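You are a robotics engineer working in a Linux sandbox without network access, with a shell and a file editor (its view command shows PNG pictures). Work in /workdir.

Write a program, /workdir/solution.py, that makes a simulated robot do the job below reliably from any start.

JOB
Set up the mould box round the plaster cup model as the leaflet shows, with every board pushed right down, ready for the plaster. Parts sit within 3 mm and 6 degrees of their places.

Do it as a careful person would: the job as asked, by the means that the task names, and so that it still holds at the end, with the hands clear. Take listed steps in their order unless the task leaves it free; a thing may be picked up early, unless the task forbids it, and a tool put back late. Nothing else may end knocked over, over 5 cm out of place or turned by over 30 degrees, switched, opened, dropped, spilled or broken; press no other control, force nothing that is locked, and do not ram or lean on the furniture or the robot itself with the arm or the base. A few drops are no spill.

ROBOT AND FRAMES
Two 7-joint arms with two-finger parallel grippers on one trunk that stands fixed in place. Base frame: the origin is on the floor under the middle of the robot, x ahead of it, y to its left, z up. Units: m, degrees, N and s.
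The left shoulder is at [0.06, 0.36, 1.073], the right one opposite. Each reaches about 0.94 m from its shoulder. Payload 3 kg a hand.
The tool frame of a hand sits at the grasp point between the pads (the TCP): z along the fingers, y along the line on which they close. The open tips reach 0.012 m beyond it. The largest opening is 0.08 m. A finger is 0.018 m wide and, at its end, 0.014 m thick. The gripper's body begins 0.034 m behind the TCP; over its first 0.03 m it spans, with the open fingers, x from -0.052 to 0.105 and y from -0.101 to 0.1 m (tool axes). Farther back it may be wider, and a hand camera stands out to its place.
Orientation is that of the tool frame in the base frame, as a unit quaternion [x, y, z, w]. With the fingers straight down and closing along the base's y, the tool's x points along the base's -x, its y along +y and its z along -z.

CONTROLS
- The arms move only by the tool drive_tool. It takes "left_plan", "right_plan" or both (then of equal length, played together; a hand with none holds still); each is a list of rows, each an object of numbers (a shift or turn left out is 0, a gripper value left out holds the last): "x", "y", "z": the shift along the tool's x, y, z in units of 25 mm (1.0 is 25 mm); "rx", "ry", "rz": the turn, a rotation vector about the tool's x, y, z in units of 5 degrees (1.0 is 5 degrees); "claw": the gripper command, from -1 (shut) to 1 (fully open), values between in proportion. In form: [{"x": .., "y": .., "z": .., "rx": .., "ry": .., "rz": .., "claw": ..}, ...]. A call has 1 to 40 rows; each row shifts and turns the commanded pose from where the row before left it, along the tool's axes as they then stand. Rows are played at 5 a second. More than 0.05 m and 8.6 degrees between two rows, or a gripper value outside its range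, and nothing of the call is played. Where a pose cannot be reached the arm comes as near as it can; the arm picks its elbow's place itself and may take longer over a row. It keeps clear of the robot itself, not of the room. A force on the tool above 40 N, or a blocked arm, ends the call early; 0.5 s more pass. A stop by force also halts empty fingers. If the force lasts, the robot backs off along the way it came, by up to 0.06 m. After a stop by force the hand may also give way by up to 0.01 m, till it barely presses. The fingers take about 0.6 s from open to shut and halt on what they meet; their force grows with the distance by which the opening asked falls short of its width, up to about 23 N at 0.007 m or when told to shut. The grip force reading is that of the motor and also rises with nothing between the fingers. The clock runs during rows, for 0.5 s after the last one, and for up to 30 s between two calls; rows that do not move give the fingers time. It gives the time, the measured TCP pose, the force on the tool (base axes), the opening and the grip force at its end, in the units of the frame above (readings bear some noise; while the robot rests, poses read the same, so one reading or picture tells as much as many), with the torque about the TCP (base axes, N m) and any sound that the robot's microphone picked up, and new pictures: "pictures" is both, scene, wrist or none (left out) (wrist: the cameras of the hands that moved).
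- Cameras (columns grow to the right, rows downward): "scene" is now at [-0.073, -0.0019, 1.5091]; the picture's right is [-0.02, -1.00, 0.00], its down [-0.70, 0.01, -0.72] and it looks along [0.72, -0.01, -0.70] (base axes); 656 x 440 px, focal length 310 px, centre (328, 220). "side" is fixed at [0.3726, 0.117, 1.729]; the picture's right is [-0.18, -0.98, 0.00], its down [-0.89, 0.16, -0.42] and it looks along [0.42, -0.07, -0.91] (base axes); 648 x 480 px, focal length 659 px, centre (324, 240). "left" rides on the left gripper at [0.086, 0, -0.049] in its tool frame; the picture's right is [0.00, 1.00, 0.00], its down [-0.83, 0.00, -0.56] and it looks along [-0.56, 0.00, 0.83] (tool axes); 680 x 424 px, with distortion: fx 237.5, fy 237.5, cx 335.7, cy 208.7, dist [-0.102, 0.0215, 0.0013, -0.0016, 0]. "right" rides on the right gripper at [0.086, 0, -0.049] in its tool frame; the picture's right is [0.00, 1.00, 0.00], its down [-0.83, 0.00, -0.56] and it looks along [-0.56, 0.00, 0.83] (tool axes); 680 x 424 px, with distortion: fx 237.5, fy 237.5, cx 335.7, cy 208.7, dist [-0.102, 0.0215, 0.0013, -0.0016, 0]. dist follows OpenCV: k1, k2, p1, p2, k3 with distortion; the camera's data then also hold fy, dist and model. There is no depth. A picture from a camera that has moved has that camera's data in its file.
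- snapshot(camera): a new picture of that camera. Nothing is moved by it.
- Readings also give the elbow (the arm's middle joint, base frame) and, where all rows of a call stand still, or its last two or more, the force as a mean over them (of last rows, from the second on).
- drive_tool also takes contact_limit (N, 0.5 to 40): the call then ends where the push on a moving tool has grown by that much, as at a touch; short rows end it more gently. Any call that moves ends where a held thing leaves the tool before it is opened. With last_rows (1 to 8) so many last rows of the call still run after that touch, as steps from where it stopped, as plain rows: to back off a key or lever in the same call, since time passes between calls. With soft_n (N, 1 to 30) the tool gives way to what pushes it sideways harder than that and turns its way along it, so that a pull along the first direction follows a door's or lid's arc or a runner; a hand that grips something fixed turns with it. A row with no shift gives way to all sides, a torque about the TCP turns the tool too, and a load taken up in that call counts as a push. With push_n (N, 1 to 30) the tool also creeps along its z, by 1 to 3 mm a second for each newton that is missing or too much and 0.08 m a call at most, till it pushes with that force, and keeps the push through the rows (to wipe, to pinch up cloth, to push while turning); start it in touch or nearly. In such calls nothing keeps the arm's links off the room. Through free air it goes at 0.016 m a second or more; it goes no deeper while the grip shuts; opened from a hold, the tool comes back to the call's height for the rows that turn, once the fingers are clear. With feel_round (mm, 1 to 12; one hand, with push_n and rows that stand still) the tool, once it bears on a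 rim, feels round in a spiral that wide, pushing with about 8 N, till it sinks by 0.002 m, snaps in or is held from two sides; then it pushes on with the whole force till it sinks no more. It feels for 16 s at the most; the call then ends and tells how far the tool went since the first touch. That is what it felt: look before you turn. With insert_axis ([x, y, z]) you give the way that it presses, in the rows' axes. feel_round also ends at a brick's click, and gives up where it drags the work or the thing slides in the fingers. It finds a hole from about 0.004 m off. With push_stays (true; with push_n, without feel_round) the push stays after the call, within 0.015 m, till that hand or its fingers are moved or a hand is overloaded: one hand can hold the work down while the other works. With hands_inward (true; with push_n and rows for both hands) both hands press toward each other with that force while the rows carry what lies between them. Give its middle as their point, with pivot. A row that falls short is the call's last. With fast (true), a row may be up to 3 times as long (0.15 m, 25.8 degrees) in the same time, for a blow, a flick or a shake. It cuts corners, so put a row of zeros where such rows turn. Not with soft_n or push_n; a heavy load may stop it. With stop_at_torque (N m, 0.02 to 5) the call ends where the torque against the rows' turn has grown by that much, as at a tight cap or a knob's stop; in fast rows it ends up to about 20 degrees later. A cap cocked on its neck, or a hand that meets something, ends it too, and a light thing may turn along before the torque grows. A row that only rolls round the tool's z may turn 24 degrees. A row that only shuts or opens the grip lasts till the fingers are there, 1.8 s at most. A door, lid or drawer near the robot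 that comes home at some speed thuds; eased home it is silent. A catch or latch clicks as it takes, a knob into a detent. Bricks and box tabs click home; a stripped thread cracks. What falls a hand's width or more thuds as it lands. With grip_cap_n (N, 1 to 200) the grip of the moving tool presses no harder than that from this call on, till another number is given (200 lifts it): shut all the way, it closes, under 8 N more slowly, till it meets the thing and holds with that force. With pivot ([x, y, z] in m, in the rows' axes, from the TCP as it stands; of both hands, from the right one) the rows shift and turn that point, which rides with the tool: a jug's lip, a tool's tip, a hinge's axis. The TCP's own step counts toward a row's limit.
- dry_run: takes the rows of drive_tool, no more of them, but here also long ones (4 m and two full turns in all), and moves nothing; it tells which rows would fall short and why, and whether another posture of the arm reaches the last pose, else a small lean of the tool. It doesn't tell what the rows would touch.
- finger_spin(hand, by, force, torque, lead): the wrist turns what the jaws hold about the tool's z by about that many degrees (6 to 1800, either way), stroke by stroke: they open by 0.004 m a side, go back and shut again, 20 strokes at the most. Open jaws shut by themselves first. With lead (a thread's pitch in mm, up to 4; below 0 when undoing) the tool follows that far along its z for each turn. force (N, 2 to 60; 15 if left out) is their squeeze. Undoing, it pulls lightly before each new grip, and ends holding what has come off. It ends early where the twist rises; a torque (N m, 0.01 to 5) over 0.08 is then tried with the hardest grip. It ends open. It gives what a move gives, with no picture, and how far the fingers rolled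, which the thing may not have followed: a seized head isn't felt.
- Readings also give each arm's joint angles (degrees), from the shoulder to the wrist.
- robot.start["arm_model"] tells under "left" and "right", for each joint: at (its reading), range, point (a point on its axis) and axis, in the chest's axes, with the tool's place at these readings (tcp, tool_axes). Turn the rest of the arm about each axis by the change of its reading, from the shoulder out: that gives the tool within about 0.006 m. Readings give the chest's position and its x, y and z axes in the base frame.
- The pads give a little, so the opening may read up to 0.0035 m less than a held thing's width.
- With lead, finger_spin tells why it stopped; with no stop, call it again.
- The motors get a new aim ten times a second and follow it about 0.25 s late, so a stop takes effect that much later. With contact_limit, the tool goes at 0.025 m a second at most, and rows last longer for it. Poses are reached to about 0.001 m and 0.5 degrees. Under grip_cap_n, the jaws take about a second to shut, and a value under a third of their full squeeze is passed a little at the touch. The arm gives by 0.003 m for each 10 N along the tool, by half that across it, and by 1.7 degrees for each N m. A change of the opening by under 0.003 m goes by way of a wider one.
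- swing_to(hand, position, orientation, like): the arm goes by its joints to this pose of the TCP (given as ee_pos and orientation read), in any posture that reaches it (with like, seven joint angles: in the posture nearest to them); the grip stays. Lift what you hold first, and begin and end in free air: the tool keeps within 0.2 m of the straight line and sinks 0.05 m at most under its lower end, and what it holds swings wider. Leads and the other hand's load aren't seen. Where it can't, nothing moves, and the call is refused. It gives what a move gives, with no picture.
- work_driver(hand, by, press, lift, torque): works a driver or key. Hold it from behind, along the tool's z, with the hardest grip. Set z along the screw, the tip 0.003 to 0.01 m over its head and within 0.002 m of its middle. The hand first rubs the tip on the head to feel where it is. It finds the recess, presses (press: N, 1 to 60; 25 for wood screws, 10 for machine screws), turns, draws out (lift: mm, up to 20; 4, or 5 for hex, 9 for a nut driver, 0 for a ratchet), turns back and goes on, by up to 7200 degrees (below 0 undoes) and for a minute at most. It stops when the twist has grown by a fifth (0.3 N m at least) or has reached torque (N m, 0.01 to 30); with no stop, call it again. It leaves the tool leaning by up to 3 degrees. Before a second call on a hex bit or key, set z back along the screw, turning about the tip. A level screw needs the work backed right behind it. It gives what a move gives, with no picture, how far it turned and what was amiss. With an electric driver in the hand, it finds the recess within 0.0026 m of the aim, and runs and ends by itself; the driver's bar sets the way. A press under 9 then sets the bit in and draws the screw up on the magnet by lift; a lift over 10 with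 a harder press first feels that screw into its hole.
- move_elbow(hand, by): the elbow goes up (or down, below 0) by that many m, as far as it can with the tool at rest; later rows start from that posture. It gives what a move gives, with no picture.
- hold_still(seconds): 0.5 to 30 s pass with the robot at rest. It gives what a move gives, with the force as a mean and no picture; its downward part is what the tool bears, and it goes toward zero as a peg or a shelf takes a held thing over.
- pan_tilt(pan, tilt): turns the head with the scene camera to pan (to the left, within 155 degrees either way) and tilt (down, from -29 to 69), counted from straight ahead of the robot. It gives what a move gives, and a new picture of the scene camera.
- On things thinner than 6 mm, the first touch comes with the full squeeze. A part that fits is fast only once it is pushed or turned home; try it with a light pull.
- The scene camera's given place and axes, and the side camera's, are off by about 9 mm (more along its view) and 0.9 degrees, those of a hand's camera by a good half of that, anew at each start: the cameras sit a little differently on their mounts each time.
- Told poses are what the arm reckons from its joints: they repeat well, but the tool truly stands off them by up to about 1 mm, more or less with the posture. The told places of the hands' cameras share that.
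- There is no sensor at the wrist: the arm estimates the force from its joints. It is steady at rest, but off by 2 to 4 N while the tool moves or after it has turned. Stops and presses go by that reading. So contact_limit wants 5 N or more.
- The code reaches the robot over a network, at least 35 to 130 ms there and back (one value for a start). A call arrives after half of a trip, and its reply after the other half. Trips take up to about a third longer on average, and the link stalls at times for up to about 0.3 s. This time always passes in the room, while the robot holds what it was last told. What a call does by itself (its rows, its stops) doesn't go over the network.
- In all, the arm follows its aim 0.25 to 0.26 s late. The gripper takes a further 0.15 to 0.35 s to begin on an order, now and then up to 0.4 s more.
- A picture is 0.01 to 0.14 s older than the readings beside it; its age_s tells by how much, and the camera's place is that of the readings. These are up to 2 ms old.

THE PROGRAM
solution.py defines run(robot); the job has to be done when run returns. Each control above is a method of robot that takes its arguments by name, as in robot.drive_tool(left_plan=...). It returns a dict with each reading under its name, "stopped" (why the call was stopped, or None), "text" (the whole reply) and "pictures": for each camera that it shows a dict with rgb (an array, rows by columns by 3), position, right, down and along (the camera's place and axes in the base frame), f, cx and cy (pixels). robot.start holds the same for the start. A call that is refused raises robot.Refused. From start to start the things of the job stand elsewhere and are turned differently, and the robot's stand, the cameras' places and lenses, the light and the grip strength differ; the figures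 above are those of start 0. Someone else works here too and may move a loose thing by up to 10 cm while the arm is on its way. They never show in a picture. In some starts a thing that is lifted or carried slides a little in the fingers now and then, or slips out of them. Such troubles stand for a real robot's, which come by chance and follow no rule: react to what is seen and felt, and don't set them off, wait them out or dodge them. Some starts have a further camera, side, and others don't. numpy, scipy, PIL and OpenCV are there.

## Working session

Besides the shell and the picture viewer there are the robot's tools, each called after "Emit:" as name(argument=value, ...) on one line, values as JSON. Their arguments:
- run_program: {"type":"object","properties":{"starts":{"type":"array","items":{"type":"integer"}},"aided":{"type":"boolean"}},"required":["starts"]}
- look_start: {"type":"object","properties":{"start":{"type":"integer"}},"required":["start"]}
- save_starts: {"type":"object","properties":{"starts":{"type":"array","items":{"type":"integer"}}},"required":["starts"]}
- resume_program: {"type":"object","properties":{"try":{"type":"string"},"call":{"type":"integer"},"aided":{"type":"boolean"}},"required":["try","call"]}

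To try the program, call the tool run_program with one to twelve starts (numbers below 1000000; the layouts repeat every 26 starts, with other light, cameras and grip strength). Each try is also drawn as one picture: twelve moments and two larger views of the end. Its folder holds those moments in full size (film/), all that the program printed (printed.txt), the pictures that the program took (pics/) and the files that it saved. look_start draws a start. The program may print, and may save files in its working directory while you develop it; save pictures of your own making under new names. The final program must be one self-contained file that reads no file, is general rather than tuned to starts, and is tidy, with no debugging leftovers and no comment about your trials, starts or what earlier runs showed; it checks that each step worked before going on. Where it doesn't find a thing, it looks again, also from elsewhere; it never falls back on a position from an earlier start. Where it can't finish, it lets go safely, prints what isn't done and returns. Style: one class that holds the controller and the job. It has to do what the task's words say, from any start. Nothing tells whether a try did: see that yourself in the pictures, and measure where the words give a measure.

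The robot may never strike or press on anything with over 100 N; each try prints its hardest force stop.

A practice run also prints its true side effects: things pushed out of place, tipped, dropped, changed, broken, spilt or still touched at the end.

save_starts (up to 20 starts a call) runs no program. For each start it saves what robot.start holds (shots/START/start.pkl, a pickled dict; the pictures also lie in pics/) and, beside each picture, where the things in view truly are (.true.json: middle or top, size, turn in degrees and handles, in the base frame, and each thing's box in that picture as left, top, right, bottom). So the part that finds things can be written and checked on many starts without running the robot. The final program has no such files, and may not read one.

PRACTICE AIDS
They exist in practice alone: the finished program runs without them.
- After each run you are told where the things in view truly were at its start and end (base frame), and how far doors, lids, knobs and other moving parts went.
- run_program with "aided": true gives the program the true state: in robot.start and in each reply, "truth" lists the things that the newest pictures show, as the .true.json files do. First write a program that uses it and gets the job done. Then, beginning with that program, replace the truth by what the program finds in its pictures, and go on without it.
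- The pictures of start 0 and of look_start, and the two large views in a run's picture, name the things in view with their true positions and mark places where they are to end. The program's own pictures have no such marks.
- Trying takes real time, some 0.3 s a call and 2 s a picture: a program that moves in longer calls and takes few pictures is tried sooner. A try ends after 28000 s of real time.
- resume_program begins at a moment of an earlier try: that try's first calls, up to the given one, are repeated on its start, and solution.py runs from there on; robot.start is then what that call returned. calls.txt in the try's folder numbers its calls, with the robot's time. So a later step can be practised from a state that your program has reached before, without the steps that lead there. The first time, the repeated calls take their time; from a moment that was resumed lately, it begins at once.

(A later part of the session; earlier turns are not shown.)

Emit:
run_program(starts=[140,141,142,143,144,145,146,147,148,149,150,151], aided=true)

```text
start 140: the program ran to its end; ended at 728 s after 489 calls; force stops 0; side effects: none; picture: runs/013_start140/film.png
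truly, at the start (base frame, m): casting plate middle [0.794, 0.096, 0.769], turned -89.0 degrees; mould key middle [0.74, 0.212, 0.748], turned -90.0 degrees; mould key middle [0.777, 0.226, 0.748], turned -103.0 degrees; mould key middle [0.783, 0.278, 0.748], turned -119.0 degrees; mould key middle [0.87, 0.276, 0.748], turned -78.0 degrees; pouring collar middle [0.702, 0.284, 0.746], turned -87.0 degrees; plaster cup model middle [0.658, 0.101, 0.766], turned -92.0 degrees; foot ring middle [0.584, 0.065, 0.745], turned -94.0 degrees; pale cottle board middle [0.825, -0.114, 0.788], turned -39.0 degrees; dark cottle board middle [0.801, -0.143, 0.788], turned -39.0 degrees; pale cottle board middle [0.778, -0.171, 0.788], turned -39.0 degrees; dark cottle board middle [0.755, -0.2, 0.788], turned -39.0 degrees; bridge bar middle [0.848, -0.085, 0.763], turned -39.0 degrees; brown mailer front wall middle [0.614, 0.66, 0.741], turned to 0.0 degrees (shut 90.0, open 0.0); brown mailer left front ear middle [0.615, 0.773, 0.741], turned to -0.0 degrees (shut 90.0, open 0.0); brown mailer right front ear middle [0.615, 0.547, 0.741], turned to -0.0 degrees (shut 90.0, open 0.0)
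truly, at the end (base frame, m): casting plate middle [0.659, 0.06, 0.769], turned -93.0 degrees; mould key middle [0.621, 0.024, 0.772], turned -111.0 degrees; mould key middle [0.699, 0.095, 0.772], turned -61.0 degrees; mould key middle [0.695, 0.021, 0.772], turned -105.0 degrees; mould key middle [0.625, 0.098, 0.772], turned -141.0 degrees; pouring collar middle [0.66, 0.06, 0.77], turned -119.0 degrees; plaster cup model middle [0.659, 0.059, 0.802], turned -136.0 degrees; foot ring middle [0.66, 0.059, 0.826], turned -79.0 degrees; pale cottle board middle [0.6, 0.063, 0.801], turned -93.0 degrees; dark cottle board middle [0.663, 0.12, 0.802], turned 177.0 degrees; pale cottle board middle [0.719, 0.057, 0.801], turned -93.0 degrees; dark cottle board middle [0.657, 0.0, 0.802], turned 177.0 degrees; bridge bar middle [0.66, 0.06, 0.849], turned -93.0 degrees; brown mailer right front ear middle [0.615, 0.547, 0.741], turned to -0.0 degrees (shut 90.0, open 0.0); colour pot middle [0.715, 0.392, 0.75], turned -84.0 degrees; brown mailer right inner wall middle [0.697, 0.484, 0.741], turned to 0.0 degrees (shut 90.0, open 0.0)
truly, parts that move: brown mailer front wall turns from 90 (shut) to 0 (open) degrees: 0 at the start, 0 to 0 on the way, 0 at the end; brown mailer left front ear turns from 90 (shut) to 0 (open) degrees: -0 at the start, -0 to -0 on the way, -0 at the end; brown mailer right front ear turns from 90 (shut) to 0 (open) degrees: -0 at the start, -0 to -0 on the way, -0 at the end; brown mailer right inner wall turns from 90 (shut) to 0 (open) degrees: 0 at the start, 0 to 0 on the way, 0 at the end

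start 141: the program ran to its end; ended at 962 s after 592 calls; force stops 0; side effects: none; picture: runs/013_start141/film.png
truly, at the start (base frame, m): casting plate middle [0.79, 0.064, 0.769], turned -85.0 degrees; mould key middle [0.746, 0.21, 0.748], turned -67.0 degrees; mould key middle [0.741, 0.258, 0.748], turned -122.0 degrees; mould key middle [0.819, 0.261, 0.748], turned -72.0 degrees; mould key middle [0.882, 0.277, 0.748], turned -93.0 degrees; pouring collar middle [0.674, 0.217, 0.746], turned -96.0 degrees; plaster cup model middle [0.612, 0.095, 0.766], turned -98.0 degrees; foot ring middle [0.654, 0.032, 0.745], turned -87.0 degrees; pale cottle board middle [0.818, -0.124, 0.788], turned 8.0 degrees; dark cottle board middle [0.823, -0.161, 0.788], turned 8.0 degrees; pale cottle board middle [0.828, -0.198, 0.788], turned 8.0 degrees; dark cottle board middle [0.833, -0.234, 0.788], turned 8.0 degrees; bridge bar middle [0.813, -0.088, 0.763], turned 8.0 degrees; colour pot middle [0.715, 0.392, 0.75], turned -84.0 degrees; colour pot middle [0.805, 0.39, 0.75], turned -84.0 degrees; brown mailer right inner wall middle [0.697, 0.484, 0.741], turned to 0.0 degrees (shut 90.0, open 0.0)
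truly, at the end (base frame, m): casting plate middle [0.682, 0.014, 0.769], turned -78.0 degrees; mould key middle [0.653, -0.03, 0.772], turned -74.0 degrees; mould key middle [0.727, -0.015, 0.772], turned -111.0 degrees; mould key middle [0.712, 0.058, 0.772], turned -90.0 degrees; mould key middle [0.639, 0.043, 0.772], turned -141.0 degrees; pouring collar middle [0.682, 0.014, 0.77], turned -100.0 degrees; plaster cup model middle [0.682, 0.014, 0.802], turned -118.0 degrees; foot ring middle [0.682, 0.014, 0.826], turned -152.0 degrees; pale cottle board middle [0.741, 0.026, 0.801], turned 102.0 degrees; dark cottle board middle [0.695, -0.044, 0.801], turned 12.0 degrees; pale cottle board middle [0.625, 0.002, 0.801], turned 102.0 degrees; dark cottle board middle [0.671, 0.072, 0.801], turned 12.0 degrees; bridge bar middle [0.683, 0.014, 0.849], turned -78.0 degrees; brown mailer right front ear middle [0.615, 0.547, 0.741], turned to -0.0 degrees (shut 90.0, open 0.0); colour pot middle [0.715, 0.392, 0.75], turned -84.0 degrees; brown mailer right inner wall middle [0.697, 0.484, 0.741], turned to 0.0 degrees (shut 90.0, open 0.0)
truly, parts that move: brown mailer right inner wall turns from 90 (shut) to 0 (open) degrees: 0 at the start, 0 to 0 on the way, 0 at the end; brown mailer right front ear turns from 90 (shut) to 0 (open) degrees: -0 at the start, -0 to -0 on the way, -0 at the end

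start 142: the program ran to its end; ended at 1195 s after 490 calls; force stops 0; side effects: none; picture: runs/013_start142/film.png
truly, at the start (base frame, m): casting plate middle [0.778, 0.082, 0.769], turned -89.0 degrees; mould key middle [0.821, 0.29, 0.748], turned -64.0 degrees; mould key middle [0.758, 0.209, 0.748], turned -72.0 degrees; mould key middle [0.713, 0.226, 0.748], turned -81.0 degrees; mould key middle [0.877, 0.241, 0.748], turned -103.0 degrees; pouring collar middle [0.643, 0.259, 0.746], turned -103.0 degrees; plaster cup model middle [0.607, 0.118, 0.766], turned -105.0 degrees; foot ring middle [0.628, 0.03, 0.745], turned -62.0 degrees; pale cottle board middle [0.695, -0.079, 0.788], turned 0.0 degrees; dark cottle board middle [0.695, -0.116, 0.788], turned 0.0 degrees; pale cottle board middle [0.695, -0.153, 0.788], turned 0.0 degrees; dark cottle board middle [0.695, -0.19, 0.788], turned 0.0 degrees; bridge bar middle [0.695, -0.042, 0.763], turned 0.0 degrees; board rack middle [0.695, -0.116, 0.751], turned -90.0 degrees; colour pot middle [0.715, 0.392, 0.75], turned -84.0 degrees
truly, at the end (base frame, m): casting plate middle [0.65, 0.077, 0.769], turned -85.0 degrees; mould key middle [0.683, 0.117, 0.772], turned -103.0 degrees; mould key middle [0.616, 0.037, 0.772], turned -66.0 degrees; mould key middle [0.69, 0.044, 0.772], turned -91.0 degrees; mould key middle [0.61, 0.111, 0.772], turned -158.0 degrees; pouring collar middle [0.65, 0.077, 0.77], turned -113.0 degrees; plaster cup model middle [0.649, 0.077, 0.802], turned -160.0 degrees; foot ring middle [0.65, 0.077, 0.826], turned 49.0 degrees; pale cottle board middle [0.835, 0.221, 0.75], turned -62.0 degrees; dark cottle board middle [0.884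, 0.267, 0.744], turned -62.0 degrees; pale cottle board middle [0.691, 0.265, 0.744], turned -51.0 degrees; dark cottle board middle [0.71, -0.189, 0.744], turned -120.0 degrees; bridge bar middle [0.798, 0.121, 0.757], turned -60.0 degrees; brown mailer right front ear middle [0.615, 0.547, 0.741], turned to -0.0 degrees (shut 90.0, open 0.0); colour pot middle [0.715, 0.392, 0.75], turned -84.0 degrees; brown mailer right inner wall middle [0.697, 0.484, 0.741], turned to 0.0 degrees (shut 90.0, open 0.0)
truly, parts that move: brown mailer right front ear turns from 90 (shut) to 0 (open) degrees: -0 at the start, -0 to -0 on the way, -0 at the end; brown mailer right inner wall turns from 90 (shut) to 0 (open) degrees: 0 at the start, 0 to 0 on the way, 0 at the end
Not finished: the pale board could not be found. Not in place: pale board, pale board, dark board, dark board, bridge bar

start 143: the program ran to its end; ended at 711 s after 380 calls; force stops 0; side effects: mb dark1 on the floor; picture: runs/013_start143/film.png
truly, at the start (base frame, m): casting plate middle [0.783, 0.101, 0.769], turned -85.0 degrees; mould key middle [0.728, 0.225, 0.748], turned -104.0 degrees; mould key middle [0.79, 0.248, 0.748], turned -85.0 degrees; mould key middle [0.912, 0.193, 0.748], turned -74.0 degrees; mould key middle [0.846, 0.257, 0.748], turned -111.0 degrees; pouring collar middle [0.612, 0.232, 0.746], turned -71.0 degrees; plaster cup model middle [0.622, 0.092, 0.766], turned -98.0 degrees; foot ring middle [0.602, 0.013, 0.745], turned -85.0 degrees; pale cottle board middle [0.697, -0.103, 0.788], turned 21.0 degrees; dark cottle board middle [0.711, -0.138, 0.788], turned 21.0 degrees; pale cottle board middle [0.724, -0.172, 0.788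], turned 21.0 degrees; dark cottle board middle [0.737, -0.207, 0.788], turned 21.0 degrees; bridge bar middle [0.684, -0.069, 0.763], turned 21.0 degrees; board rack middle [0.711, -0.138, 0.751], turned -69.0 degrees; colour pot middle [0.715, 0.392, 0.75], turned -84.0 degrees; colour pot middle [0.805, 0.39, 0.75], turned -84.0 degrees
truly, at the end (base frame, m): casting plate middle [0.657, 0.061, 0.769], turned -83.0 degrees; mould key middle [0.69, 0.102, 0.772], turned -113.0 degrees; mould key middle [0.698, 0.029, 0.772], turned -92.0 degrees; mould key middle [0.616, 0.094, 0.772], turned -23.0 degrees; mould key middle [0.624, 0.02, 0.772], turned -165.0 degrees; pouring collar middle [0.657, 0.061, 0.77], turned -77.0 degrees; plaster cup model middle [0.657, 0.061, 0.802], turned -146.0 degrees; foot ring middle [0.657, 0.061, 0.826], turned -112.0 degrees; pale cottle board middle [0.708, -0.131, 0.794], turned 25.0 degrees; dark cottle board middle [0.714, -0.154, 0.789], turned 25.0 degrees; pale cottle board middle [0.727, -0.183, 0.788], turned 25.0 degrees; dark cottle board middle [0.365, 0.214, 0.004], turned 93.0 degrees; bridge bar middle [0.681, -0.082, 0.763], turned 25.0 degrees; brown mailer right front ear middle [0.615, 0.547, 0.741], turned to -0.0 degrees (shut 90.0, open 0.0); colour pot middle [0.715, 0.392, 0.75], turned -84.0 degrees; brown mailer right inner wall middle [0.697, 0.484, 0.741], turned to 0.0 degrees (shut 90.0, open 0.0)
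truly, parts that move: brown mailer right front ear turns from 90 (shut) to 0 (open) degrees: -0 at the start, -0 to -0 on the way, -0 at the end; brown mailer right inner wall turns from 90 (shut) to 0 (open) degrees: 0 at the start, 0 to 0 on the way, 0 at the end
Not finished: gave up the search early. Not in place: pale board, pale board, dark board, dark board, bridge bar

start 144: the program ran to its end; ended at 1019 s after 458 calls; force stops 0; side effects: none; picture: runs/013_start144/film.png
truly, at the start (base frame, m): casting plate middle [0.776, 0.087, 0.769], turned -90.0 degrees; mould key middle [0.743, 0.212, 0.748], turned -98.0 degrees; mould key middle [0.922, 0.165, 0.748], turned -59.0 degrees; mould key middle [0.805, 0.224, 0.748], turned -120.0 degrees; mould key middle [0.856, 0.285, 0.748], turned -92.0 degrees; pouring collar middle [0.62, 0.216, 0.746], turned -64.0 degrees; plaster cup model middle [0.629, 0.113, 0.766], turned -68.0 degrees; foot ring middle [0.652, -0.082, 0.745], turned -61.0 degrees; pale cottle board middle [0.772, -0.118, 0.788], turned 4.0 degrees; dark cottle board middle [0.775, -0.155, 0.788], turned 4.0 degrees; pale cottle board middle [0.777, -0.192, 0.788], turned 4.0 degrees; dark cottle board middle [0.779, -0.229, 0.788], turned 4.0 degrees; bridge bar middle [0.77, -0.081, 0.763], turned 4.0 degrees; colour pot middle [0.715, 0.392, 0.75], turned -84.0 degrees; board rack middle [0.775, -0.155, 0.751], turned -86.0 degrees; brown mailer right inner wall middle [0.697, 0.484, 0.741], turned to 0.0 degrees (shut 90.0, open 0.0)
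truly, at the end (base frame, m): casting plate middle [0.67, 0.044, 0.769], turned -93.0 degrees; mould key middle [0.71, 0.079, 0.772], turned -102.0 degrees; mould key middle [0.636, 0.083, 0.772], turned -153.0 degrees; mould key middle [0.705, 0.005, 0.772], turned -123.0 degrees; mould key middle [0.632, 0.009, 0.772], turned -167.0 degrees; pouring collar middle [0.671, 0.044, 0.77], turned -81.0 degrees; plaster cup model middle [0.67, 0.044, 0.802], turned -98.0 degrees; foot ring middle [0.67, 0.044, 0.826], turned -64.0 degrees; pale cottle board middle [0.73, 0.04, 0.801], turned -93.0 degrees; dark cottle board middle [0.675, 0.248, 0.782], turned 0.0 degrees; pale cottle board middle [0.802, -0.086, 0.8], turned -39.0 degrees; dark cottle board middle [0.695, -0.169, 0.782], turned -60.0 degrees; bridge bar middle [0.896, 0.228, 0.757], turned -60.0 degrees; brown mailer right front ear middle [0.615, 0.547, 0.741], turned to -0.0 degrees (shut 90.0, open 0.0); colour pot middle [0.715, 0.392, 0.75], turned -84.0 degrees; brown mailer right inner wall middle [0.697, 0.484, 0.741], turned to 0.0 degrees (shut 90.0, open 0.0)
truly, parts that move: brown mailer right inner wall turns from 90 (shut) to 0 (open) degrees: 0 at the start, 0 to 0 on the way, 0 at the end; brown mailer right front ear turns from 90 (shut) to 0 (open) degrees: -0 at the start, -0 to -0 on the way, -0 at the end
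Not finished: gave up the search early. Not in place: pale board, dark board, dark board, bridge bar

start 145: the program ran to its end; ended at 1286 s after 573 calls; force stops 0; side effects: none; picture: runs/013_start145/film.png
truly, at the start (base frame, m): casting plate middle [0.797, 0.089, 0.769], turned -85.0 degrees; mould key middle [0.84, 0.282, 0.748], turned -75.0 degrees; mould key middle [0.769, 0.275, 0.748], turned -90.0 degrees; mould key middle [0.799, 0.213, 0.748], turned -107.0 degrees; mould key middle [0.894, 0.278, 0.748], turned -72.0 degrees; pouring collar middle [0.625, 0.241, 0.746], turned -57.0 degrees; plaster cup model middle [0.619, 0.108, 0.766], turned -94.0 degrees; foot ring middle [0.638, 0.015, 0.745], turned -82.0 degrees; pale cottle board middle [0.752, -0.107, 0.788], turned -33.0 degrees; dark cottle board middle [0.732, -0.138, 0.788], turned -33.0 degrees; pale cottle board middle [0.712, -0.169, 0.788], turned -33.0 degrees; dark cottle board middle [0.693, -0.2, 0.788], turned -33.0 degrees; bridge bar middle [0.772, -0.076, 0.763], turned -33.0 degrees; board rack middle [0.732, -0.138, 0.751], turned -123.0 degrees; colour pot middle [0.715, 0.392, 0.75], turned -84.0 degrees; colour pot middle [0.805, 0.39, 0.75], turned -84.0 degrees
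truly, at the end (base frame, m): casting plate middle [0.658, 0.067, 0.769], turned -80.0 degrees; mould key middle [0.689, 0.109, 0.772], turned -111.0 degrees; mould key middle [0.701, 0.036, 0.772], turned -110.0 degrees; mould key middle [0.616, 0.097, 0.772], turned -113.0 degrees; mould key middle [0.628, 0.024, 0.772], turned 28.0 degrees; pouring collar middle [0.659, 0.067, 0.77], turned -62.0 degrees; plaster cup model middle [0.658, 0.066, 0.802], turned -144.0 degrees; foot ring middle [0.659, 0.066, 0.826], turned -132.0 degrees; pale cottle board middle [0.677, 0.229, 0.782], turned 0.0 degrees; dark cottle board middle [0.764, -0.077, 0.776], turned -38.0 degrees; pale cottle board middle [0.599, 0.057, 0.801], turned -80.0 degrees; dark cottle board middle [0.816, 0.208, 0.782], turned -60.0 degrees; bridge bar middle [0.821, -0.084, 0.763], turned -45.0 degrees; brown mailer right front ear middle [0.616, 0.547, 0.741], turned to -0.0 degrees (shut 90.0, open 0.0); colour pot middle [0.715, 0.392, 0.75], turned -84.0 degrees; brown mailer right inner wall middle [0.697, 0.484, 0.741], turned to 0.0 degrees (shut 90.0, open 0.0)
truly, parts that move: brown mailer right front ear turns from 90 (shut) to 0 (open) degrees: -0 at the start, -0 to -0 on the way, -0 at the end; brown mailer right inner wall turns from 90 (shut) to 0 (open) degrees: 0 at the start, 0 to 0 on the way, 0 at the end; brown mailer right lid wing turns from 90 (shut) to 0 (open) degrees: 0 at the start, 0 to 0 on the way, 0 at the end
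Not finished: gave up the search early. Not in place: pale board, dark board, dark board, bridge bar

start 146: the program ran to its end; ended at 688 s after 428 calls; force stops 0; side effects: none; picture: runs/013_start146/film.png
truly, at the start (base frame, m): casting plate middle [0.822, 0.095, 0.769], turned -83.0 degrees; mould key middle [0.851, 0.265, 0.748], turned -103.0 degrees; mould key middle [0.748, 0.236, 0.748], turned -77.0 degrees; mould key middle [0.851, 0.226, 0.748], turned -83.0 degrees; mould key middle [0.915, 0.251, 0.748], turned -96.0 degrees; pouring collar middle [0.609, 0.241, 0.746], turned -88.0 degrees; plaster cup model middle [0.649, 0.094, 0.766], turned -63.0 degrees; foot ring middle [0.623, 0.026, 0.745], turned -87.0 degrees; pale cottle board middle [0.69, -0.088, 0.788], turned 0.0 degrees; dark cottle board middle [0.69, -0.125, 0.788], turned 0.0 degrees; pale cottle board middle [0.69, -0.162, 0.788], turned 0.0 degrees; dark cottle board middle [0.69, -0.199, 0.788], turned 0.0 degrees; bridge bar middle [0.69, -0.051, 0.763], turned 0.0 degrees; board rack middle [0.69, -0.125, 0.751], turned -90.0 degrees; colour pot middle [0.715, 0.392, 0.75], turned -84.0 degrees
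truly, at the end (base frame, m): casting plate middle [0.652, 0.139, 0.769], turned -89.0 degrees; mould key middle [0.689, 0.176, 0.772], turned -132.0 degrees; mould key middle [0.69, 0.102, 0.772], turned -60.0 degrees; mould key middle [0.616, 0.101, 0.772], turned -113.0 degrees; mould key middle [0.615, 0.176, 0.772], turned 123.0 degrees; pouring collar middle [0.653, 0.139, 0.77], turned -103.0 degrees; plaster cup model middle [0.652, 0.139, 0.802], turned -118.0 degrees; foot ring middle [0.652, 0.139, 0.826], turned 175.0 degrees; pale cottle board middle [0.712, 0.14, 0.801], turned -89.0 degrees; dark cottle board middle [0.653, 0.08, 0.801], turned 1.0 degrees; pale cottle board middle [0.593, 0.139, 0.801], turned 91.0 degrees; dark cottle board middle [0.652, 0.199, 0.801], turned 1.0 degrees; bridge bar middle [0.653, 0.139, 0.849], turned 91.0 degrees; brown mailer right front ear middle [0.616, 0.547, 0.741], turned to -0.0 degrees (shut 90.0, open 0.0); colour pot middle [0.715, 0.392, 0.75], turned -84.0 degrees; brown mailer right inner wall middle [0.697, 0.484, 0.741], turned to 0.0 degrees (shut 90.0, open 0.0)
truly, parts that move: brown mailer right front ear turns from 90 (shut) to 0 (open) degrees: -0 at the start, -0 to -0 on the way, -0 at the end; brown mailer right inner wall turns from 90 (shut) to 0 (open) degrees: 0 at the start, 0 to 0 on the way, 0 at the end

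start 147: the program ran to its end; ended at 726 s after 491 calls; force stops 0; side effects: none; picture: runs/013_start147/film.png
truly, at the start (base frame, m): casting plate middle [0.776, 0.09, 0.769], turned -90.0 degrees; mould key middle [0.643, 0.18, 0.748], turned -80.0 degrees; mould key middle [0.682, 0.222, 0.748], turned -66.0 degrees; mould key middle [0.788, 0.214, 0.748], turned -96.0 degrees; mould key middle [0.905, 0.226, 0.748], turned -116.0 degrees; pouring collar middle [0.75, 0.291, 0.746], turned -79.0 degrees; plaster cup model middle [0.606, 0.124, 0.766], turned -97.0 degrees; foot ring middle [0.629, -0.051, 0.745], turned -84.0 degrees; pale cottle board middle [0.774, -0.111, 0.788], turned 9.0 degrees; dark cottle board middle [0.779, -0.148, 0.788], turned 9.0 degrees; pale cottle board middle [0.785, -0.185, 0.788], turned 9.0 degrees; dark cottle board middle [0.79, -0.221, 0.788], turned 9.0 degrees; bridge bar middle [0.768, -0.075, 0.763], turned 9.0 degrees; board rack middle [0.779, -0.148, 0.751], turned -81.0 degrees; colour pot middle [0.715, 0.392, 0.75], turned -84.0 degrees; brown mailer right front ear middle [0.616, 0.547, 0.741], turned to -0.0 degrees (shut 90.0, open 0.0)
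truly, at the end (base frame, m): casting plate middle [0.673, 0.047, 0.769], turned -98.0 degrees; mould key middle [0.631, 0.015, 0.772], turned -117.0 degrees; mould key middle [0.715, 0.079, 0.772], turned -88.0 degrees; mould key middle [0.705, 0.006, 0.772], turned -102.0 degrees; mould key middle [0.641, 0.089, 0.772], turned -94.0 degrees; pouring collar middle [0.673, 0.047, 0.77], turned -115.0 degrees; plaster cup model middle [0.672, 0.047, 0.802], turned -128.0 degrees; foot ring middle [0.672, 0.047, 0.826], turned -72.0 degrees; pale cottle board middle [0.732, 0.04, 0.801], turned 82.0 degrees; dark cottle board middle [0.665, -0.012, 0.801], turned -8.0 degrees; pale cottle board middle [0.614, 0.055, 0.801], turned 82.0 degrees; dark cottle board middle [0.681, 0.106, 0.801], turned -8.0 degrees; bridge bar middle [0.673, 0.047, 0.849], turned -98.0 degrees; brown mailer right front ear middle [0.616, 0.547, 0.741], turned to -0.0 degrees (shut 90.0, open 0.0); colour pot middle [0.715, 0.392, 0.75], turned -84.0 degrees; brown mailer right inner wall middle [0.697, 0.484, 0.741], turned to 0.0 degrees (shut 90.0, open 0.0)
truly, parts that move: brown mailer right front ear turns from 90 (shut) to 0 (open) degrees: -0 at the start, -0 to -0 on the way, -0 at the end; brown mailer right inner wall turns from 90 (shut) to 0 (open) degrees: 0 at the start, 0 to 0 on the way, 0 at the end

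start 148: the program ran to its end; ended at 694 s after 418 calls; force stops 1, the hardest at 40 N; side effects: none; picture: runs/013_start148/film.png
truly, at the start (base frame, m): casting plate middle [0.686, -0.092, 0.769], turned -179.0 degrees; mould key middle [0.877, -0.044, 0.748], turned -160.0 degrees; mould key middle [0.801, 0.03, 0.748], turned 168.0 degrees; mould key middle [0.803, -0.26, 0.748], turned -174.0 degrees; mould key middle [0.814, -0.094, 0.748], turned 154.0 degrees; pouring collar middle [0.874, 0.028, 0.746], turned 172.0 degrees; plaster cup model middle [0.699, 0.066, 0.766], turned -157.0 degrees; foot ring middle [0.585, 0.098, 0.745], turned -175.0 degrees; pale cottle board middle [0.498, -0.022, 0.788], turned -75.0 degrees; dark cottle board middle [0.463, -0.032, 0.788], turned -75.0 degrees; pale cottle board middle [0.427, -0.042, 0.788], turned -75.0 degrees; dark cottle board middle [0.391, -0.052, 0.788], turned -75.0 degrees; bridge bar middle [0.534, -0.012, 0.763], turned -75.0 degrees; mould box leaflet middle [0.65, -0.413, 0.873], turned 180.0 degrees; board rack middle [0.463, -0.032, 0.751], turned -165.0 degrees; colour pot middle [0.992, -0.015, 0.75], turned -174.0 degrees
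truly, at the end (base frame, m): casting plate middle [0.686, -0.092, 0.769], turned -179.0 degrees; mould key middle [0.723, -0.055, 0.772], turned 111.0 degrees; mould key middle [0.649, -0.055, 0.772], turned 153.0 degrees; mould key middle [0.65, -0.13, 0.772], turned -39.0 degrees; mould key middle [0.724, -0.129, 0.772], turned -150.0 degrees; pouring collar middle [0.687, -0.092, 0.77], turned -172.0 degrees; plaster cup model middle [0.687, -0.093, 0.802], turned -156.0 degrees; foot ring middle [0.687, -0.093, 0.826], turned -150.0 degrees; pale cottle board middle [0.688, -0.152, 0.801], turned -180.0 degrees; dark cottle board middle [0.627, -0.093, 0.801], turned -89.0 degrees; pale cottle board middle [0.686, -0.033, 0.801], turned -179.0 degrees; dark cottle board middle [0.746, -0.092, 0.801], turned -89.0 degrees; bridge bar middle [0.686, -0.093, 0.849], turned 1.0 degrees; mould box leaflet middle [0.65, -0.413, 0.873], turned 180.0 degrees
truly, parts that move: brown mailer right inner wall turns from 90 (shut) to 0 (open) degrees: 0 at the start, 0 to 0 on the way, 0 at the end

start 149: the program ran to its end; ended at 1075 s after 663 calls; force stops 0; side effects: none; picture: runs/013_start149/film.png
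truly, at the start (base frame, m): casting plate middle [0.812, 0.076, 0.769], turned -82.0 degrees; mould key middle [0.663, 0.183, 0.748], turned -102.0 degrees; mould key middle [0.771, 0.218, 0.748], turned -64.0 degrees; mould key middle [0.794, 0.279, 0.748], turned -118.0 degrees; mould key middle [0.854, 0.263, 0.748], turned -92.0 degrees; pouring collar middle [0.665, 0.271, 0.746], turned -64.0 degrees; plaster cup model middle [0.653, 0.113, 0.766], turned -69.0 degrees; foot ring middle [0.665, 0.016, 0.745], turned -88.0 degrees; pale cottle board middle [0.709, -0.124, 0.788], turned -14.0 degrees; dark cottle board middle [0.7, -0.16, 0.788], turned -14.0 degrees; pale cottle board middle [0.691, -0.195, 0.788], turned -14.0 degrees; dark cottle board middle [0.682, -0.231, 0.788], turned -14.0 degrees; bridge bar middle [0.718, -0.088, 0.763], turned -14.0 degrees; board rack middle [0.7, -0.16, 0.751], turned -104.0 degrees; colour pot middle [0.715, 0.392, 0.75], turned -84.0 degrees; colour pot middle [0.805, 0.39, 0.75], turned -84.0 degrees
truly, at the end (base frame, m): casting plate middle [0.666, 0.047, 0.769], turned -93.0 degrees; mould key middle [0.632, 0.086, 0.772], turned -137.0 degrees; mould key middle [0.701, 0.008, 0.772], turned -20.0 degrees; mould key middle [0.627, 0.012, 0.772], turned -107.0 degrees; mould key middle [0.705, 0.082, 0.772], turned -140.0 degrees; pouring collar middle [0.667, 0.046, 0.77], turned -80.0 degrees; plaster cup model middle [0.666, 0.047, 0.802], turned -124.0 degrees; foot ring middle [0.667, 0.047, 0.826], turned 148.0 degrees; pale cottle board middle [0.726, 0.044, 0.801], turned 87.0 degrees; dark cottle board middle [0.664, -0.013, 0.802], turned -3.0 degrees; pale cottle board middle [0.607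, 0.05, 0.801], turned 87.0 degrees; dark cottle board middle [0.67, 0.106, 0.801], turned -3.0 degrees; bridge bar middle [0.667, 0.047, 0.849], turned -93.0 degrees; brown mailer right front ear middle [0.615, 0.547, 0.741], turned to -0.0 degrees (shut 90.0, open 0.0); colour pot middle [0.715, 0.392, 0.75], turned -84.0 degrees; brown mailer right inner wall middle [0.697, 0.484, 0.741], turned to 0.0 degrees (shut 90.0, open 0.0)
truly, parts that move: brown mailer right front ear turns from 90 (shut) to 0 (open) degrees: -0 at the start, -0 to -0 on the way, -0 at the end; brown mailer right inner wall turns from 90 (shut) to 0 (open) degrees: 0 at the start, 0 to 0 on the way, 0 at the end; brown mailer right lid wing turns from 90 (shut) to 0 (open) degrees: 0 at the start, 0 to 0 on the way, 0 at the end

start 150: the program ran to its end; ended at 606 s after 393 calls; force stops 0; side effects: none; picture: runs/013_start150/film.png
truly, at the start (base frame, m): casting plate middle [0.815, 0.072, 0.769], turned -74.0 degrees; mould key middle [0.732, 0.268, 0.748], turned -87.0 degrees; mould key middle [0.757, 0.218, 0.748], turned -110.0 degrees; mould key middle [0.812, 0.279, 0.748], turned -76.0 degrees; mould key middle [0.91, 0.23, 0.748], turned -71.0 degrees; pouring collar middle [0.665, 0.265, 0.746], turned -69.0 degrees; plaster cup model middle [0.597, 0.121, 0.766], turned -103.0 degrees; foot ring middle [0.647, -0.002, 0.745], turned -87.0 degrees; pale cottle board middle [0.704, -0.127, 0.788], turned -9.0 degrees; dark cottle board middle [0.699, -0.164, 0.788], turned -9.0 degrees; pale cottle board middle [0.693, -0.2, 0.788], turned -9.0 degrees; dark cottle board middle [0.688, -0.237, 0.788], turned -9.0 degrees; bridge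 bar middle [0.71, -0.091, 0.763], turned -9.0 degrees; board rack middle [0.699, -0.164, 0.751], turned -99.0 degrees; colour pot middle [0.715, 0.392, 0.75], turned -84.0 degrees; brown mailer right inner wall middle [0.697, 0.484, 0.741], turned to 0.0 degrees (shut 90.0, open 0.0)
truly, at the end (base frame, m): casting plate middle [0.676, 0.072, 0.769], turned -67.0 degrees; mould key middle [0.696, 0.12, 0.772], turned -93.0 degrees; mould key middle [0.656, 0.023, 0.772], turned -102.0 degrees; mould key middle [0.724, 0.052, 0.772], turned -98.0 degrees; mould key middle [0.627, 0.091, 0.772], turned -33.0 degrees; pouring collar middle [0.676, 0.072, 0.77], turned -77.0 degrees; plaster cup model middle [0.676, 0.073, 0.802], turned -154.0 degrees; foot ring middle [0.676, 0.072, 0.826], turned -45.0 degrees; pale cottle board middle [0.73, 0.095, 0.801], turned -67.0 degrees; dark cottle board middle [0.699, 0.017, 0.801], turned 23.0 degrees; pale cottle board middle [0.621, 0.049, 0.801], turned 113.0 degrees; dark cottle board middle [0.652, 0.127, 0.801], turned 23.0 degrees; bridge bar middle [0.675, 0.072, 0.849], turned -67.0 degrees; brown mailer right front ear middle [0.616, 0.547, 0.741], turned to -0.0 degrees (shut 90.0, open 0.0); colour pot middle [0.715, 0.392, 0.75], turned -84.0 degrees; brown mailer right inner wall middle [0.697, 0.484, 0.741], turned to 0.0 degrees (shut 90.0, open 0.0)
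truly, parts that move: brown mailer right inner wall turns from 90 (shut) to 0 (open) degrees: 0 at the start, 0 to 0 on the way, 0 at the end; brown mailer right front ear turns from 90 (shut) to 0 (open) degrees: -0 at the start, -0 to -0 on the way, -0 at the end

start 151: the program ran to its end; ended at 636 s after 426 calls; force stops 0; side effects: none; picture: runs/013_start151/film.png
truly, at the start (base frame, m): casting plate middle [0.806, 0.083, 0.769], turned -107.0 degrees; mould key middle [0.773, 0.271, 0.748], turned -60.0 degrees; mould key middle [0.705, 0.233, 0.748], turned -99.0 degrees; mould key middle [0.784, 0.226, 0.748], turned -112.0 degrees; mould key middle [0.864, 0.26, 0.748], turned -119.0 degrees; pouring collar middle [0.629, 0.228, 0.746], turned -61.0 degrees; plaster cup model middle [0.643, 0.084, 0.766], turned -90.0 degrees; foot ring middle [0.673, -0.093, 0.745], turned -124.0 degrees; pale cottle board middle [0.799, -0.12, 0.788], turned 13.0 degrees; dark cottle board middle [0.807, -0.156, 0.788], turned 13.0 degrees; pale cottle board middle [0.816, -0.192, 0.788], turned 13.0 degrees; dark cottle board middle [0.824, -0.228, 0.788], turned 13.0 degrees; bridge bar middle [0.791, -0.084, 0.763], turned 13.0 degrees; colour pot middle [0.715, 0.392, 0.75], turned -84.0 degrees; board rack middle [0.807, -0.156, 0.751], turned -77.0 degrees; colour pot middle [0.805, 0.39, 0.75], turned -84.0 degrees
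truly, at the end (base frame, m): casting plate middle [0.671, 0.051, 0.769], turned -109.0 degrees; mould key middle [0.718, 0.074, 0.772], turned -18.0 degrees; mould key middle [0.694, 0.004, 0.772], turned -80.0 degrees; mould key middle [0.624, 0.028, 0.772], turned -130.0 degrees; mould key middle [0.648, 0.098, 0.772], turned -174.0 degrees; pouring collar middle [0.671, 0.051, 0.77], turned -93.0 degrees; plaster cup model middle [0.67, 0.051, 0.802], turned -106.0 degrees; foot ring middle [0.671, 0.051, 0.826], turned 174.0 degrees; pale cottle board middle [0.727, 0.032, 0.801], turned 71.0 degrees; dark cottle board middle [0.651, -0.005, 0.802], turned 161.0 degrees; pale cottle board middle [0.614, 0.071, 0.801], turned 71.0 degrees; dark cottle board middle [0.69, 0.107, 0.801], turned -19.0 degrees; bridge bar middle [0.67, 0.051, 0.849], turned 71.0 degrees; brown mailer right front ear middle [0.615, 0.547, 0.741], turned to -0.0 degrees (shut 90.0, open 0.0); colour pot middle [0.715, 0.392, 0.75], turned -84.0 degrees; brown mailer right inner wall middle [0.697, 0.484, 0.741], turned to 0.0 degrees (shut 90.0, open 0.0)
truly, parts that move: brown mailer right front ear turns from 90 (shut) to 0 (open) degrees: -0 at the start, -0 to -0 on the way, -0 at the end; brown mailer right inner wall turns from 90 (shut) to 0 (open) degrees: 0 at the start, 0 to 0 on the way, 0 at the end
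```

```bash
cd /workdir; cat > dev/nt.sh <<'E'
#!/bin/bash
# usage: nt.sh run start [from-pattern] : the notes without the chatter
f=$(printf "/workdir/runs/%03d_start%s/notes.txt" $1 $2)
awk -v p="${3:-DROPPED}" '/\[view/{v=$2;next} $0~p{on=1} on{print "v" v, $0}' $f | grep -v " spot \| racked \| in place \| plate True\| held \| taken \| hover .* \[\| verified True\|force on the tool changed\|free fit" | sed 's/np.float64//g; s/  */ /g; s/\([0-9]\.[0-9][0-9][0-9]\)[0-9]*/\1/g' | cut -c1-${4:-260}
E
chmod +x dev/nt.sh; dev/nt.sh 13 142 | head -90
```

```text
v66 222 343.2 DROPPED pale 2 17 [ 0.695 -0.065 0.923 ]
v71 236 360.2 survey {} [0.650 0.076] [('pale', ([ 0.695, -0.079, 0.745]), ([0.003, 0.094 , 0.995]))]
v71 236 360.2 RESCUE pale ('left', 3.117, (0.037), ([0.017 , 0. , 0.072]), ([ 0.003, -0.702, -0.712 ]), ([0.798, 0.201, 0.74 ]), ([-0., 0., 1.]))
v71 238 378.6 approached [-0.000 -0.000 -0.000] [-0.192 -0.089 -0.196]
v71 239 379.8 shut 0.014 [2.6 1.1 4.6]
v71 240 384.3 lifted 0.010 [-2.3 0.9 -1.3]
v72 245 392.9 stood [-0.000 0.000 -0.017] [ 0.511 -0.030 0.100]
v77 259 410.9 stray fits pale [(0.46, 496)]
v77 259 410.9 stray fits dark [(0.76, 379)]
v77 259 410.9 stray fits pale [(0.48, 455)]
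v77 259 410.9 stray fits dark [(0.74, 728)]
v77 259 410.9 stray fits pale [(0.47, 484)]
v77 259 410.9 survey {'pale': 1} [0.649 0.076] [('dark', ([ 0.674, -0.168, 0.743]), ([-0.004 , 0.999, -0.010])), ('dark', ([ 0.735, -0.033, 0.763]), ([ 0.189, -0.256, 0.947]))]
v82 272 457.9 stray fits dark [(0.91, 827)]
v82 272 457.9 stray fits bar [(0.65, 1197)]
v82 272 457.9 stray fits bar [(0.64, 1194)]
v82 272 457.9 survey {'bar': 1} [0.650 0.077 ] [('dark', ([ 0.736, -0.034 , 0.763]), ([ 0.173 , -0.263 , 0.949])), ('pale', ([ 0.708, -0.057, 0.756 ]), ([ 0.131, -0.257, 0.957])), ('dark', ([ 0.674 , -0.168, 0.743]), ([ 0.000, -1. , -0.009]))]
v87 283 500.6 stray fits pale [(0.49, 1480)]
v87 283 500.6 stray fits dark [(0.83, 1270)]
v87 283 500.6 stray fits bar [(0.72, 1471)]
v87 283 500.6 stray fits pale [(0.47, 1451)]
v87 283 500.6 stray fits dark [(0.76, 2299)]
v87 283 500.6 stray fits pale [(0.54, 1287)]
v87 283 500.6 survey {'pale': 1} [0.650 0.077] [('dark', ([ 0.674, -0.168, 0.743]), ([ 0.004, -0.999, -0.012])), ('bar', ([0.793, 0.010, 0.772]), ([-0.191, 0.133 , 0.972])), ('dark', ([ 0.736, -0.033, 0.764 ]), ([ 0.188, -0.260, 0.946]))]
v87 283 500.6 RESCUE dark ('left', 0.506, (0.022), ([0.034, 0. , 0.08 ]), ([ 0.092 , 0.308, -0.946]), ([0.838, 0.241, 0.74 ]), ([-0., 0., 1.]))
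v87 286 543.2 approached [-0.001 -0.001 0.000] [-0.060 0.216 -0.189]
v87 287 544.4 shut 0.008 [-1.8 -1.5 1.4]
v87 288 549.0 lifted 0.008 [ 1.8 1.1 -2.4]
v88 292 556.5 stood [-0.001 -0.000 0.000] [-0.083 0.312 0.100]
v93 306 574.6 stray fits dark [(0.91, 412)]
v93 306 574.6 stray fits bar [(0.68, 602)]
v93 306 574.6 survey {} [0.650 0.076] [('pale', ([ 0.708, -0.055, 0.758]), ([ 0.175 , -0.255, 0.950])), ('dark', ([ 0.673, -0.168, 0.743]), ([-0.002, -1. , -0.008])), ('bar', ([0.795, 0.003, 0.805]), ([-0.191, -0.117, -0.974]))]
v93 306 574.6 RESCUE pale ('left', 0.327, (0.022), ([0.017, 0. , 0.08 ]), ([ 0.095 , 0.294, -0.950]), ([0.678, 0.241, 0.74 ]), ([-0., 0., 1.]))
v93 308 612.4 approached [ 0.000 -0.000 0. ] [-0.121 -0.266 0.058]
v93 309 613.6 shut 0.008 [-0.7 0.1 -0.2]
v93 310 618.2 lifted 0.008 [ 2.3 -0.5 -2.2]
v94 315 626.9 stood [-0.001 0.000 0.001] [0.059 0.221 0.017]
v99 329 644.3 stray fits dark [(0.92, 460)]
v99 329 644.3 stray fits bar [(0.69, 597)]
v99 329 644.3 survey {} [0.649 0.076] [('dark', ([ 0.673, -0.168, 0.744 ]), ([-0.002, -1. , -0.008])), ('bar', ([0.794, 0.004, 0.806]), ([-0.187, -0.107, -0.976]))]
v99 329 644.3 RESCUE bar ('left', 4.380, (0.022), ([-0.013, 0. , 0.003]), ([ 0.415 , -0.387, -0.823 ]), ([0.661, 0.181, 0.82 ]), ([-1., 0., 0.]))
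v99 331 683.3 approached [ 0.001 0.000 -0.000] [-0.046 0.172 -0.160]
v99 332 684.5 shut 0.008 [1.9 1.7 2.9]
v99 333 689.1 lifted 0.008 [-2.8 2. -3.7]
v100 338 702.4 stood [ 0.000 0.001 -0.003] [ 0.043 -0.077 -0.105]
v105 352 724.0 stray fits dark [(0.92, 713)]
v105 352 724.0 stray fits bar [(0.89, 573)]
v105 352 724.0 stray fits dark [(0.93, 472)]
v105 352 724.0 survey {} [0.649 0.076] [('bar', ([0.703, 0.182 , 0.820]), ([-1. , -0.000, -0.005])), ('dark', ([ 0.673, -0.168, 0.744]), ([ 0.003 , 0.999, -0.010]))]
v105 352 724.0 RESCUE bar ('left', 2.127, (0.022), ([-0.047, -0. , 0.030]), ([ 0.710, 0.021 , -0.703]), ([ 0.658, -0.118, 0.74 ]), ([-0., 0., 1.]))
v105 354 761.2 approached [ 0.001 -0.000 -0.000] [-0.335 0.231 0.147]
v105 355 762.5 shut 0.008 [-1.3 1.9 0.6]
v105 356 767.0 lifted 0.008 [ 1.1 -0.7 0. ]
v106 361 780.7 stood [ 0.000 0. -0.007] [ 0.005 0.429 -0.056]
v111 375 804.0 stray fits dark [(0.94, 480)]
v111 375 804.0 survey {} [0.65 0.076] [('bar', ([ 0.660, -0.119, 0.746]), ([-0.082, -0.007, 0.996])), ('dark', ([ 0.673, -0.168 , 0.745]), ([ 0.002, 0.999, -0.011]))]
v111 375 804.0 RESCUE bar ('left', 0.218, (0.022), ([-0.017, 0. , 0.029]), ([ 0.075, -0.035, -0.996]), ([0.638, 0.221, 0.74 ]), ([-0., 0., 1.]))
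v111 377 837.5 approached [-0.000 0.000 -0.002] [-0.276 -0.028 0.025]
v111 378 838.9 shut 0.008 [-1.3 1.2 2.6]
v111 379 843.5 lifted 0.008 [-0.4 -2.6 -0.1]
v112 384 851.3 stood [-0.000 0.000 -0.021] [-0.083 -0.312 -0.100]
v117 398 870.8 stray fits pale [(0.91, 874)]
v117 398 870.8 stray fits dark [(0.94, 480)]
v117 398 870.8 stray fits pale [(0.87, 823)]
v117 398 870.8 stray fits dark [(0.89, 483)]
v117 398 870.8 survey {} [0.65 0.076] [('bar', ([0.636, 0.219, 0.756]), ([-0.102, -0.005, 0.994])), ('pale', ([0.797, 0.199, 0.743]), ([-0.002, -0.985, 0.171 ])), ('dark', ([ 0.673, -0.169 , 0.744]), ([-0.000, -1. , -0.009])), ('pale', ([0.658 , 0.236, 0.744])
v117 398 870.8 RESCUE bar ('left', 0.066, (0.022), ([-0. , 0. , 0.029]), ([-0.046, -0.091, -0.994]), ([0.658, 0.201, 0.74 ]), ([-0., 0., 1.]))
v117 400 910.3 approached [0.000 0.000 0. ] [0.068 0.329 0.068]
v117 401 911.5 shut 0.008 [-0.4 -1. -1. ]
v117 402 916.1 lifted 0.008 [0.4 2.1 0.1]
v118 407 923.4 stood [-0.000 0.000 -0.020] [ 0.511 -0.030 0.257]
v123 421 941.2 stray fits pale [(0.9, 856)]
v123 421 941.2 stray fits dark [(0.94, 480)]
v123 421 941.2 stray fits pale [(0.87, 744)]
v123 421 941.2 stray fits dark [(0.89, 499)]
v123 421 941.2 survey {} [0.650 0.076] [('bar', ([0.659 , 0.198, 0.757 ]), ([-0.207, 0.100, 0.973])), ('pale', ([0.797 , 0.199, 0.744]), ([0.005, 0.985, 0.167])), ('dark', ([ 0.673, -0.168, 0.744]), ([ 0.002, 0.999, -0.013])), ('pale', ([0.658, 0.236, 0.745]),
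v123 421 941.2 RESCUE bar ('left', 0.080, (0.022), ([-0. , 0. , 0.029]), ([ 0.020, -0.229, -0.973]), ([0.658, 0.201, 0.74 ]), ([-0., 0., 1.]))
v123 423 979.4 approached [ 0.000 -0.000 -0.000] [ 0.081 -0.053 -0.207]
v123 424 980.6 shut 0.008 [-0.1 0.8 -0.5]
v123 425 985.2 lifted 0.008 [-0.4 0.5 1.1]
v124 430 991.2 stood [-0.000 -0.000 -0.017] [ 0.141 -0.213 0.100]
v129 444 1009.4 stray fits pale [(0.9, 860)]
v129 444 1009.4 stray fits dark [(0.89, 457)]
v129 444 1009.4 stray fits pale [(0.84, 707)]
v129 444 1009.4 stray fits dark [(0.91, 511)]
v129 444 1009.4 survey {} [0.649 0.076] [('bar', ([0.660, 0.196, 0.757 ]), ([-0.212, 0.204, 0.955])), ('pale', ([0.797 , 0.199, 0.743]), ([ 0.000, -0.984, 0.174])), ('dark', ([ 0.673, -0.168, 0.744]), ([ 0.002, 1. , -0.007])), ('pale', ([0.657, 0.237 , 0.745])
v129 444 1009.4 RESCUE bar ('left', 0.133, (0.022), ([-0. , 0. , 0.029]), ([-0.074, -0.285, -0.955]), ([0.798, 0.121, 0.74 ]), ([-0., 0., 1.]))
v129 446 1047.7 approached [ 0.001 0.000 -0.000] [-0.197 -0.226 -0.12 ]
v129 447 1049.0 shut 0.008 [1. 1.2 1.2]
v129 448 1053.5 lifted 0.008 [ 0.2 -0.1 -3. ]
```

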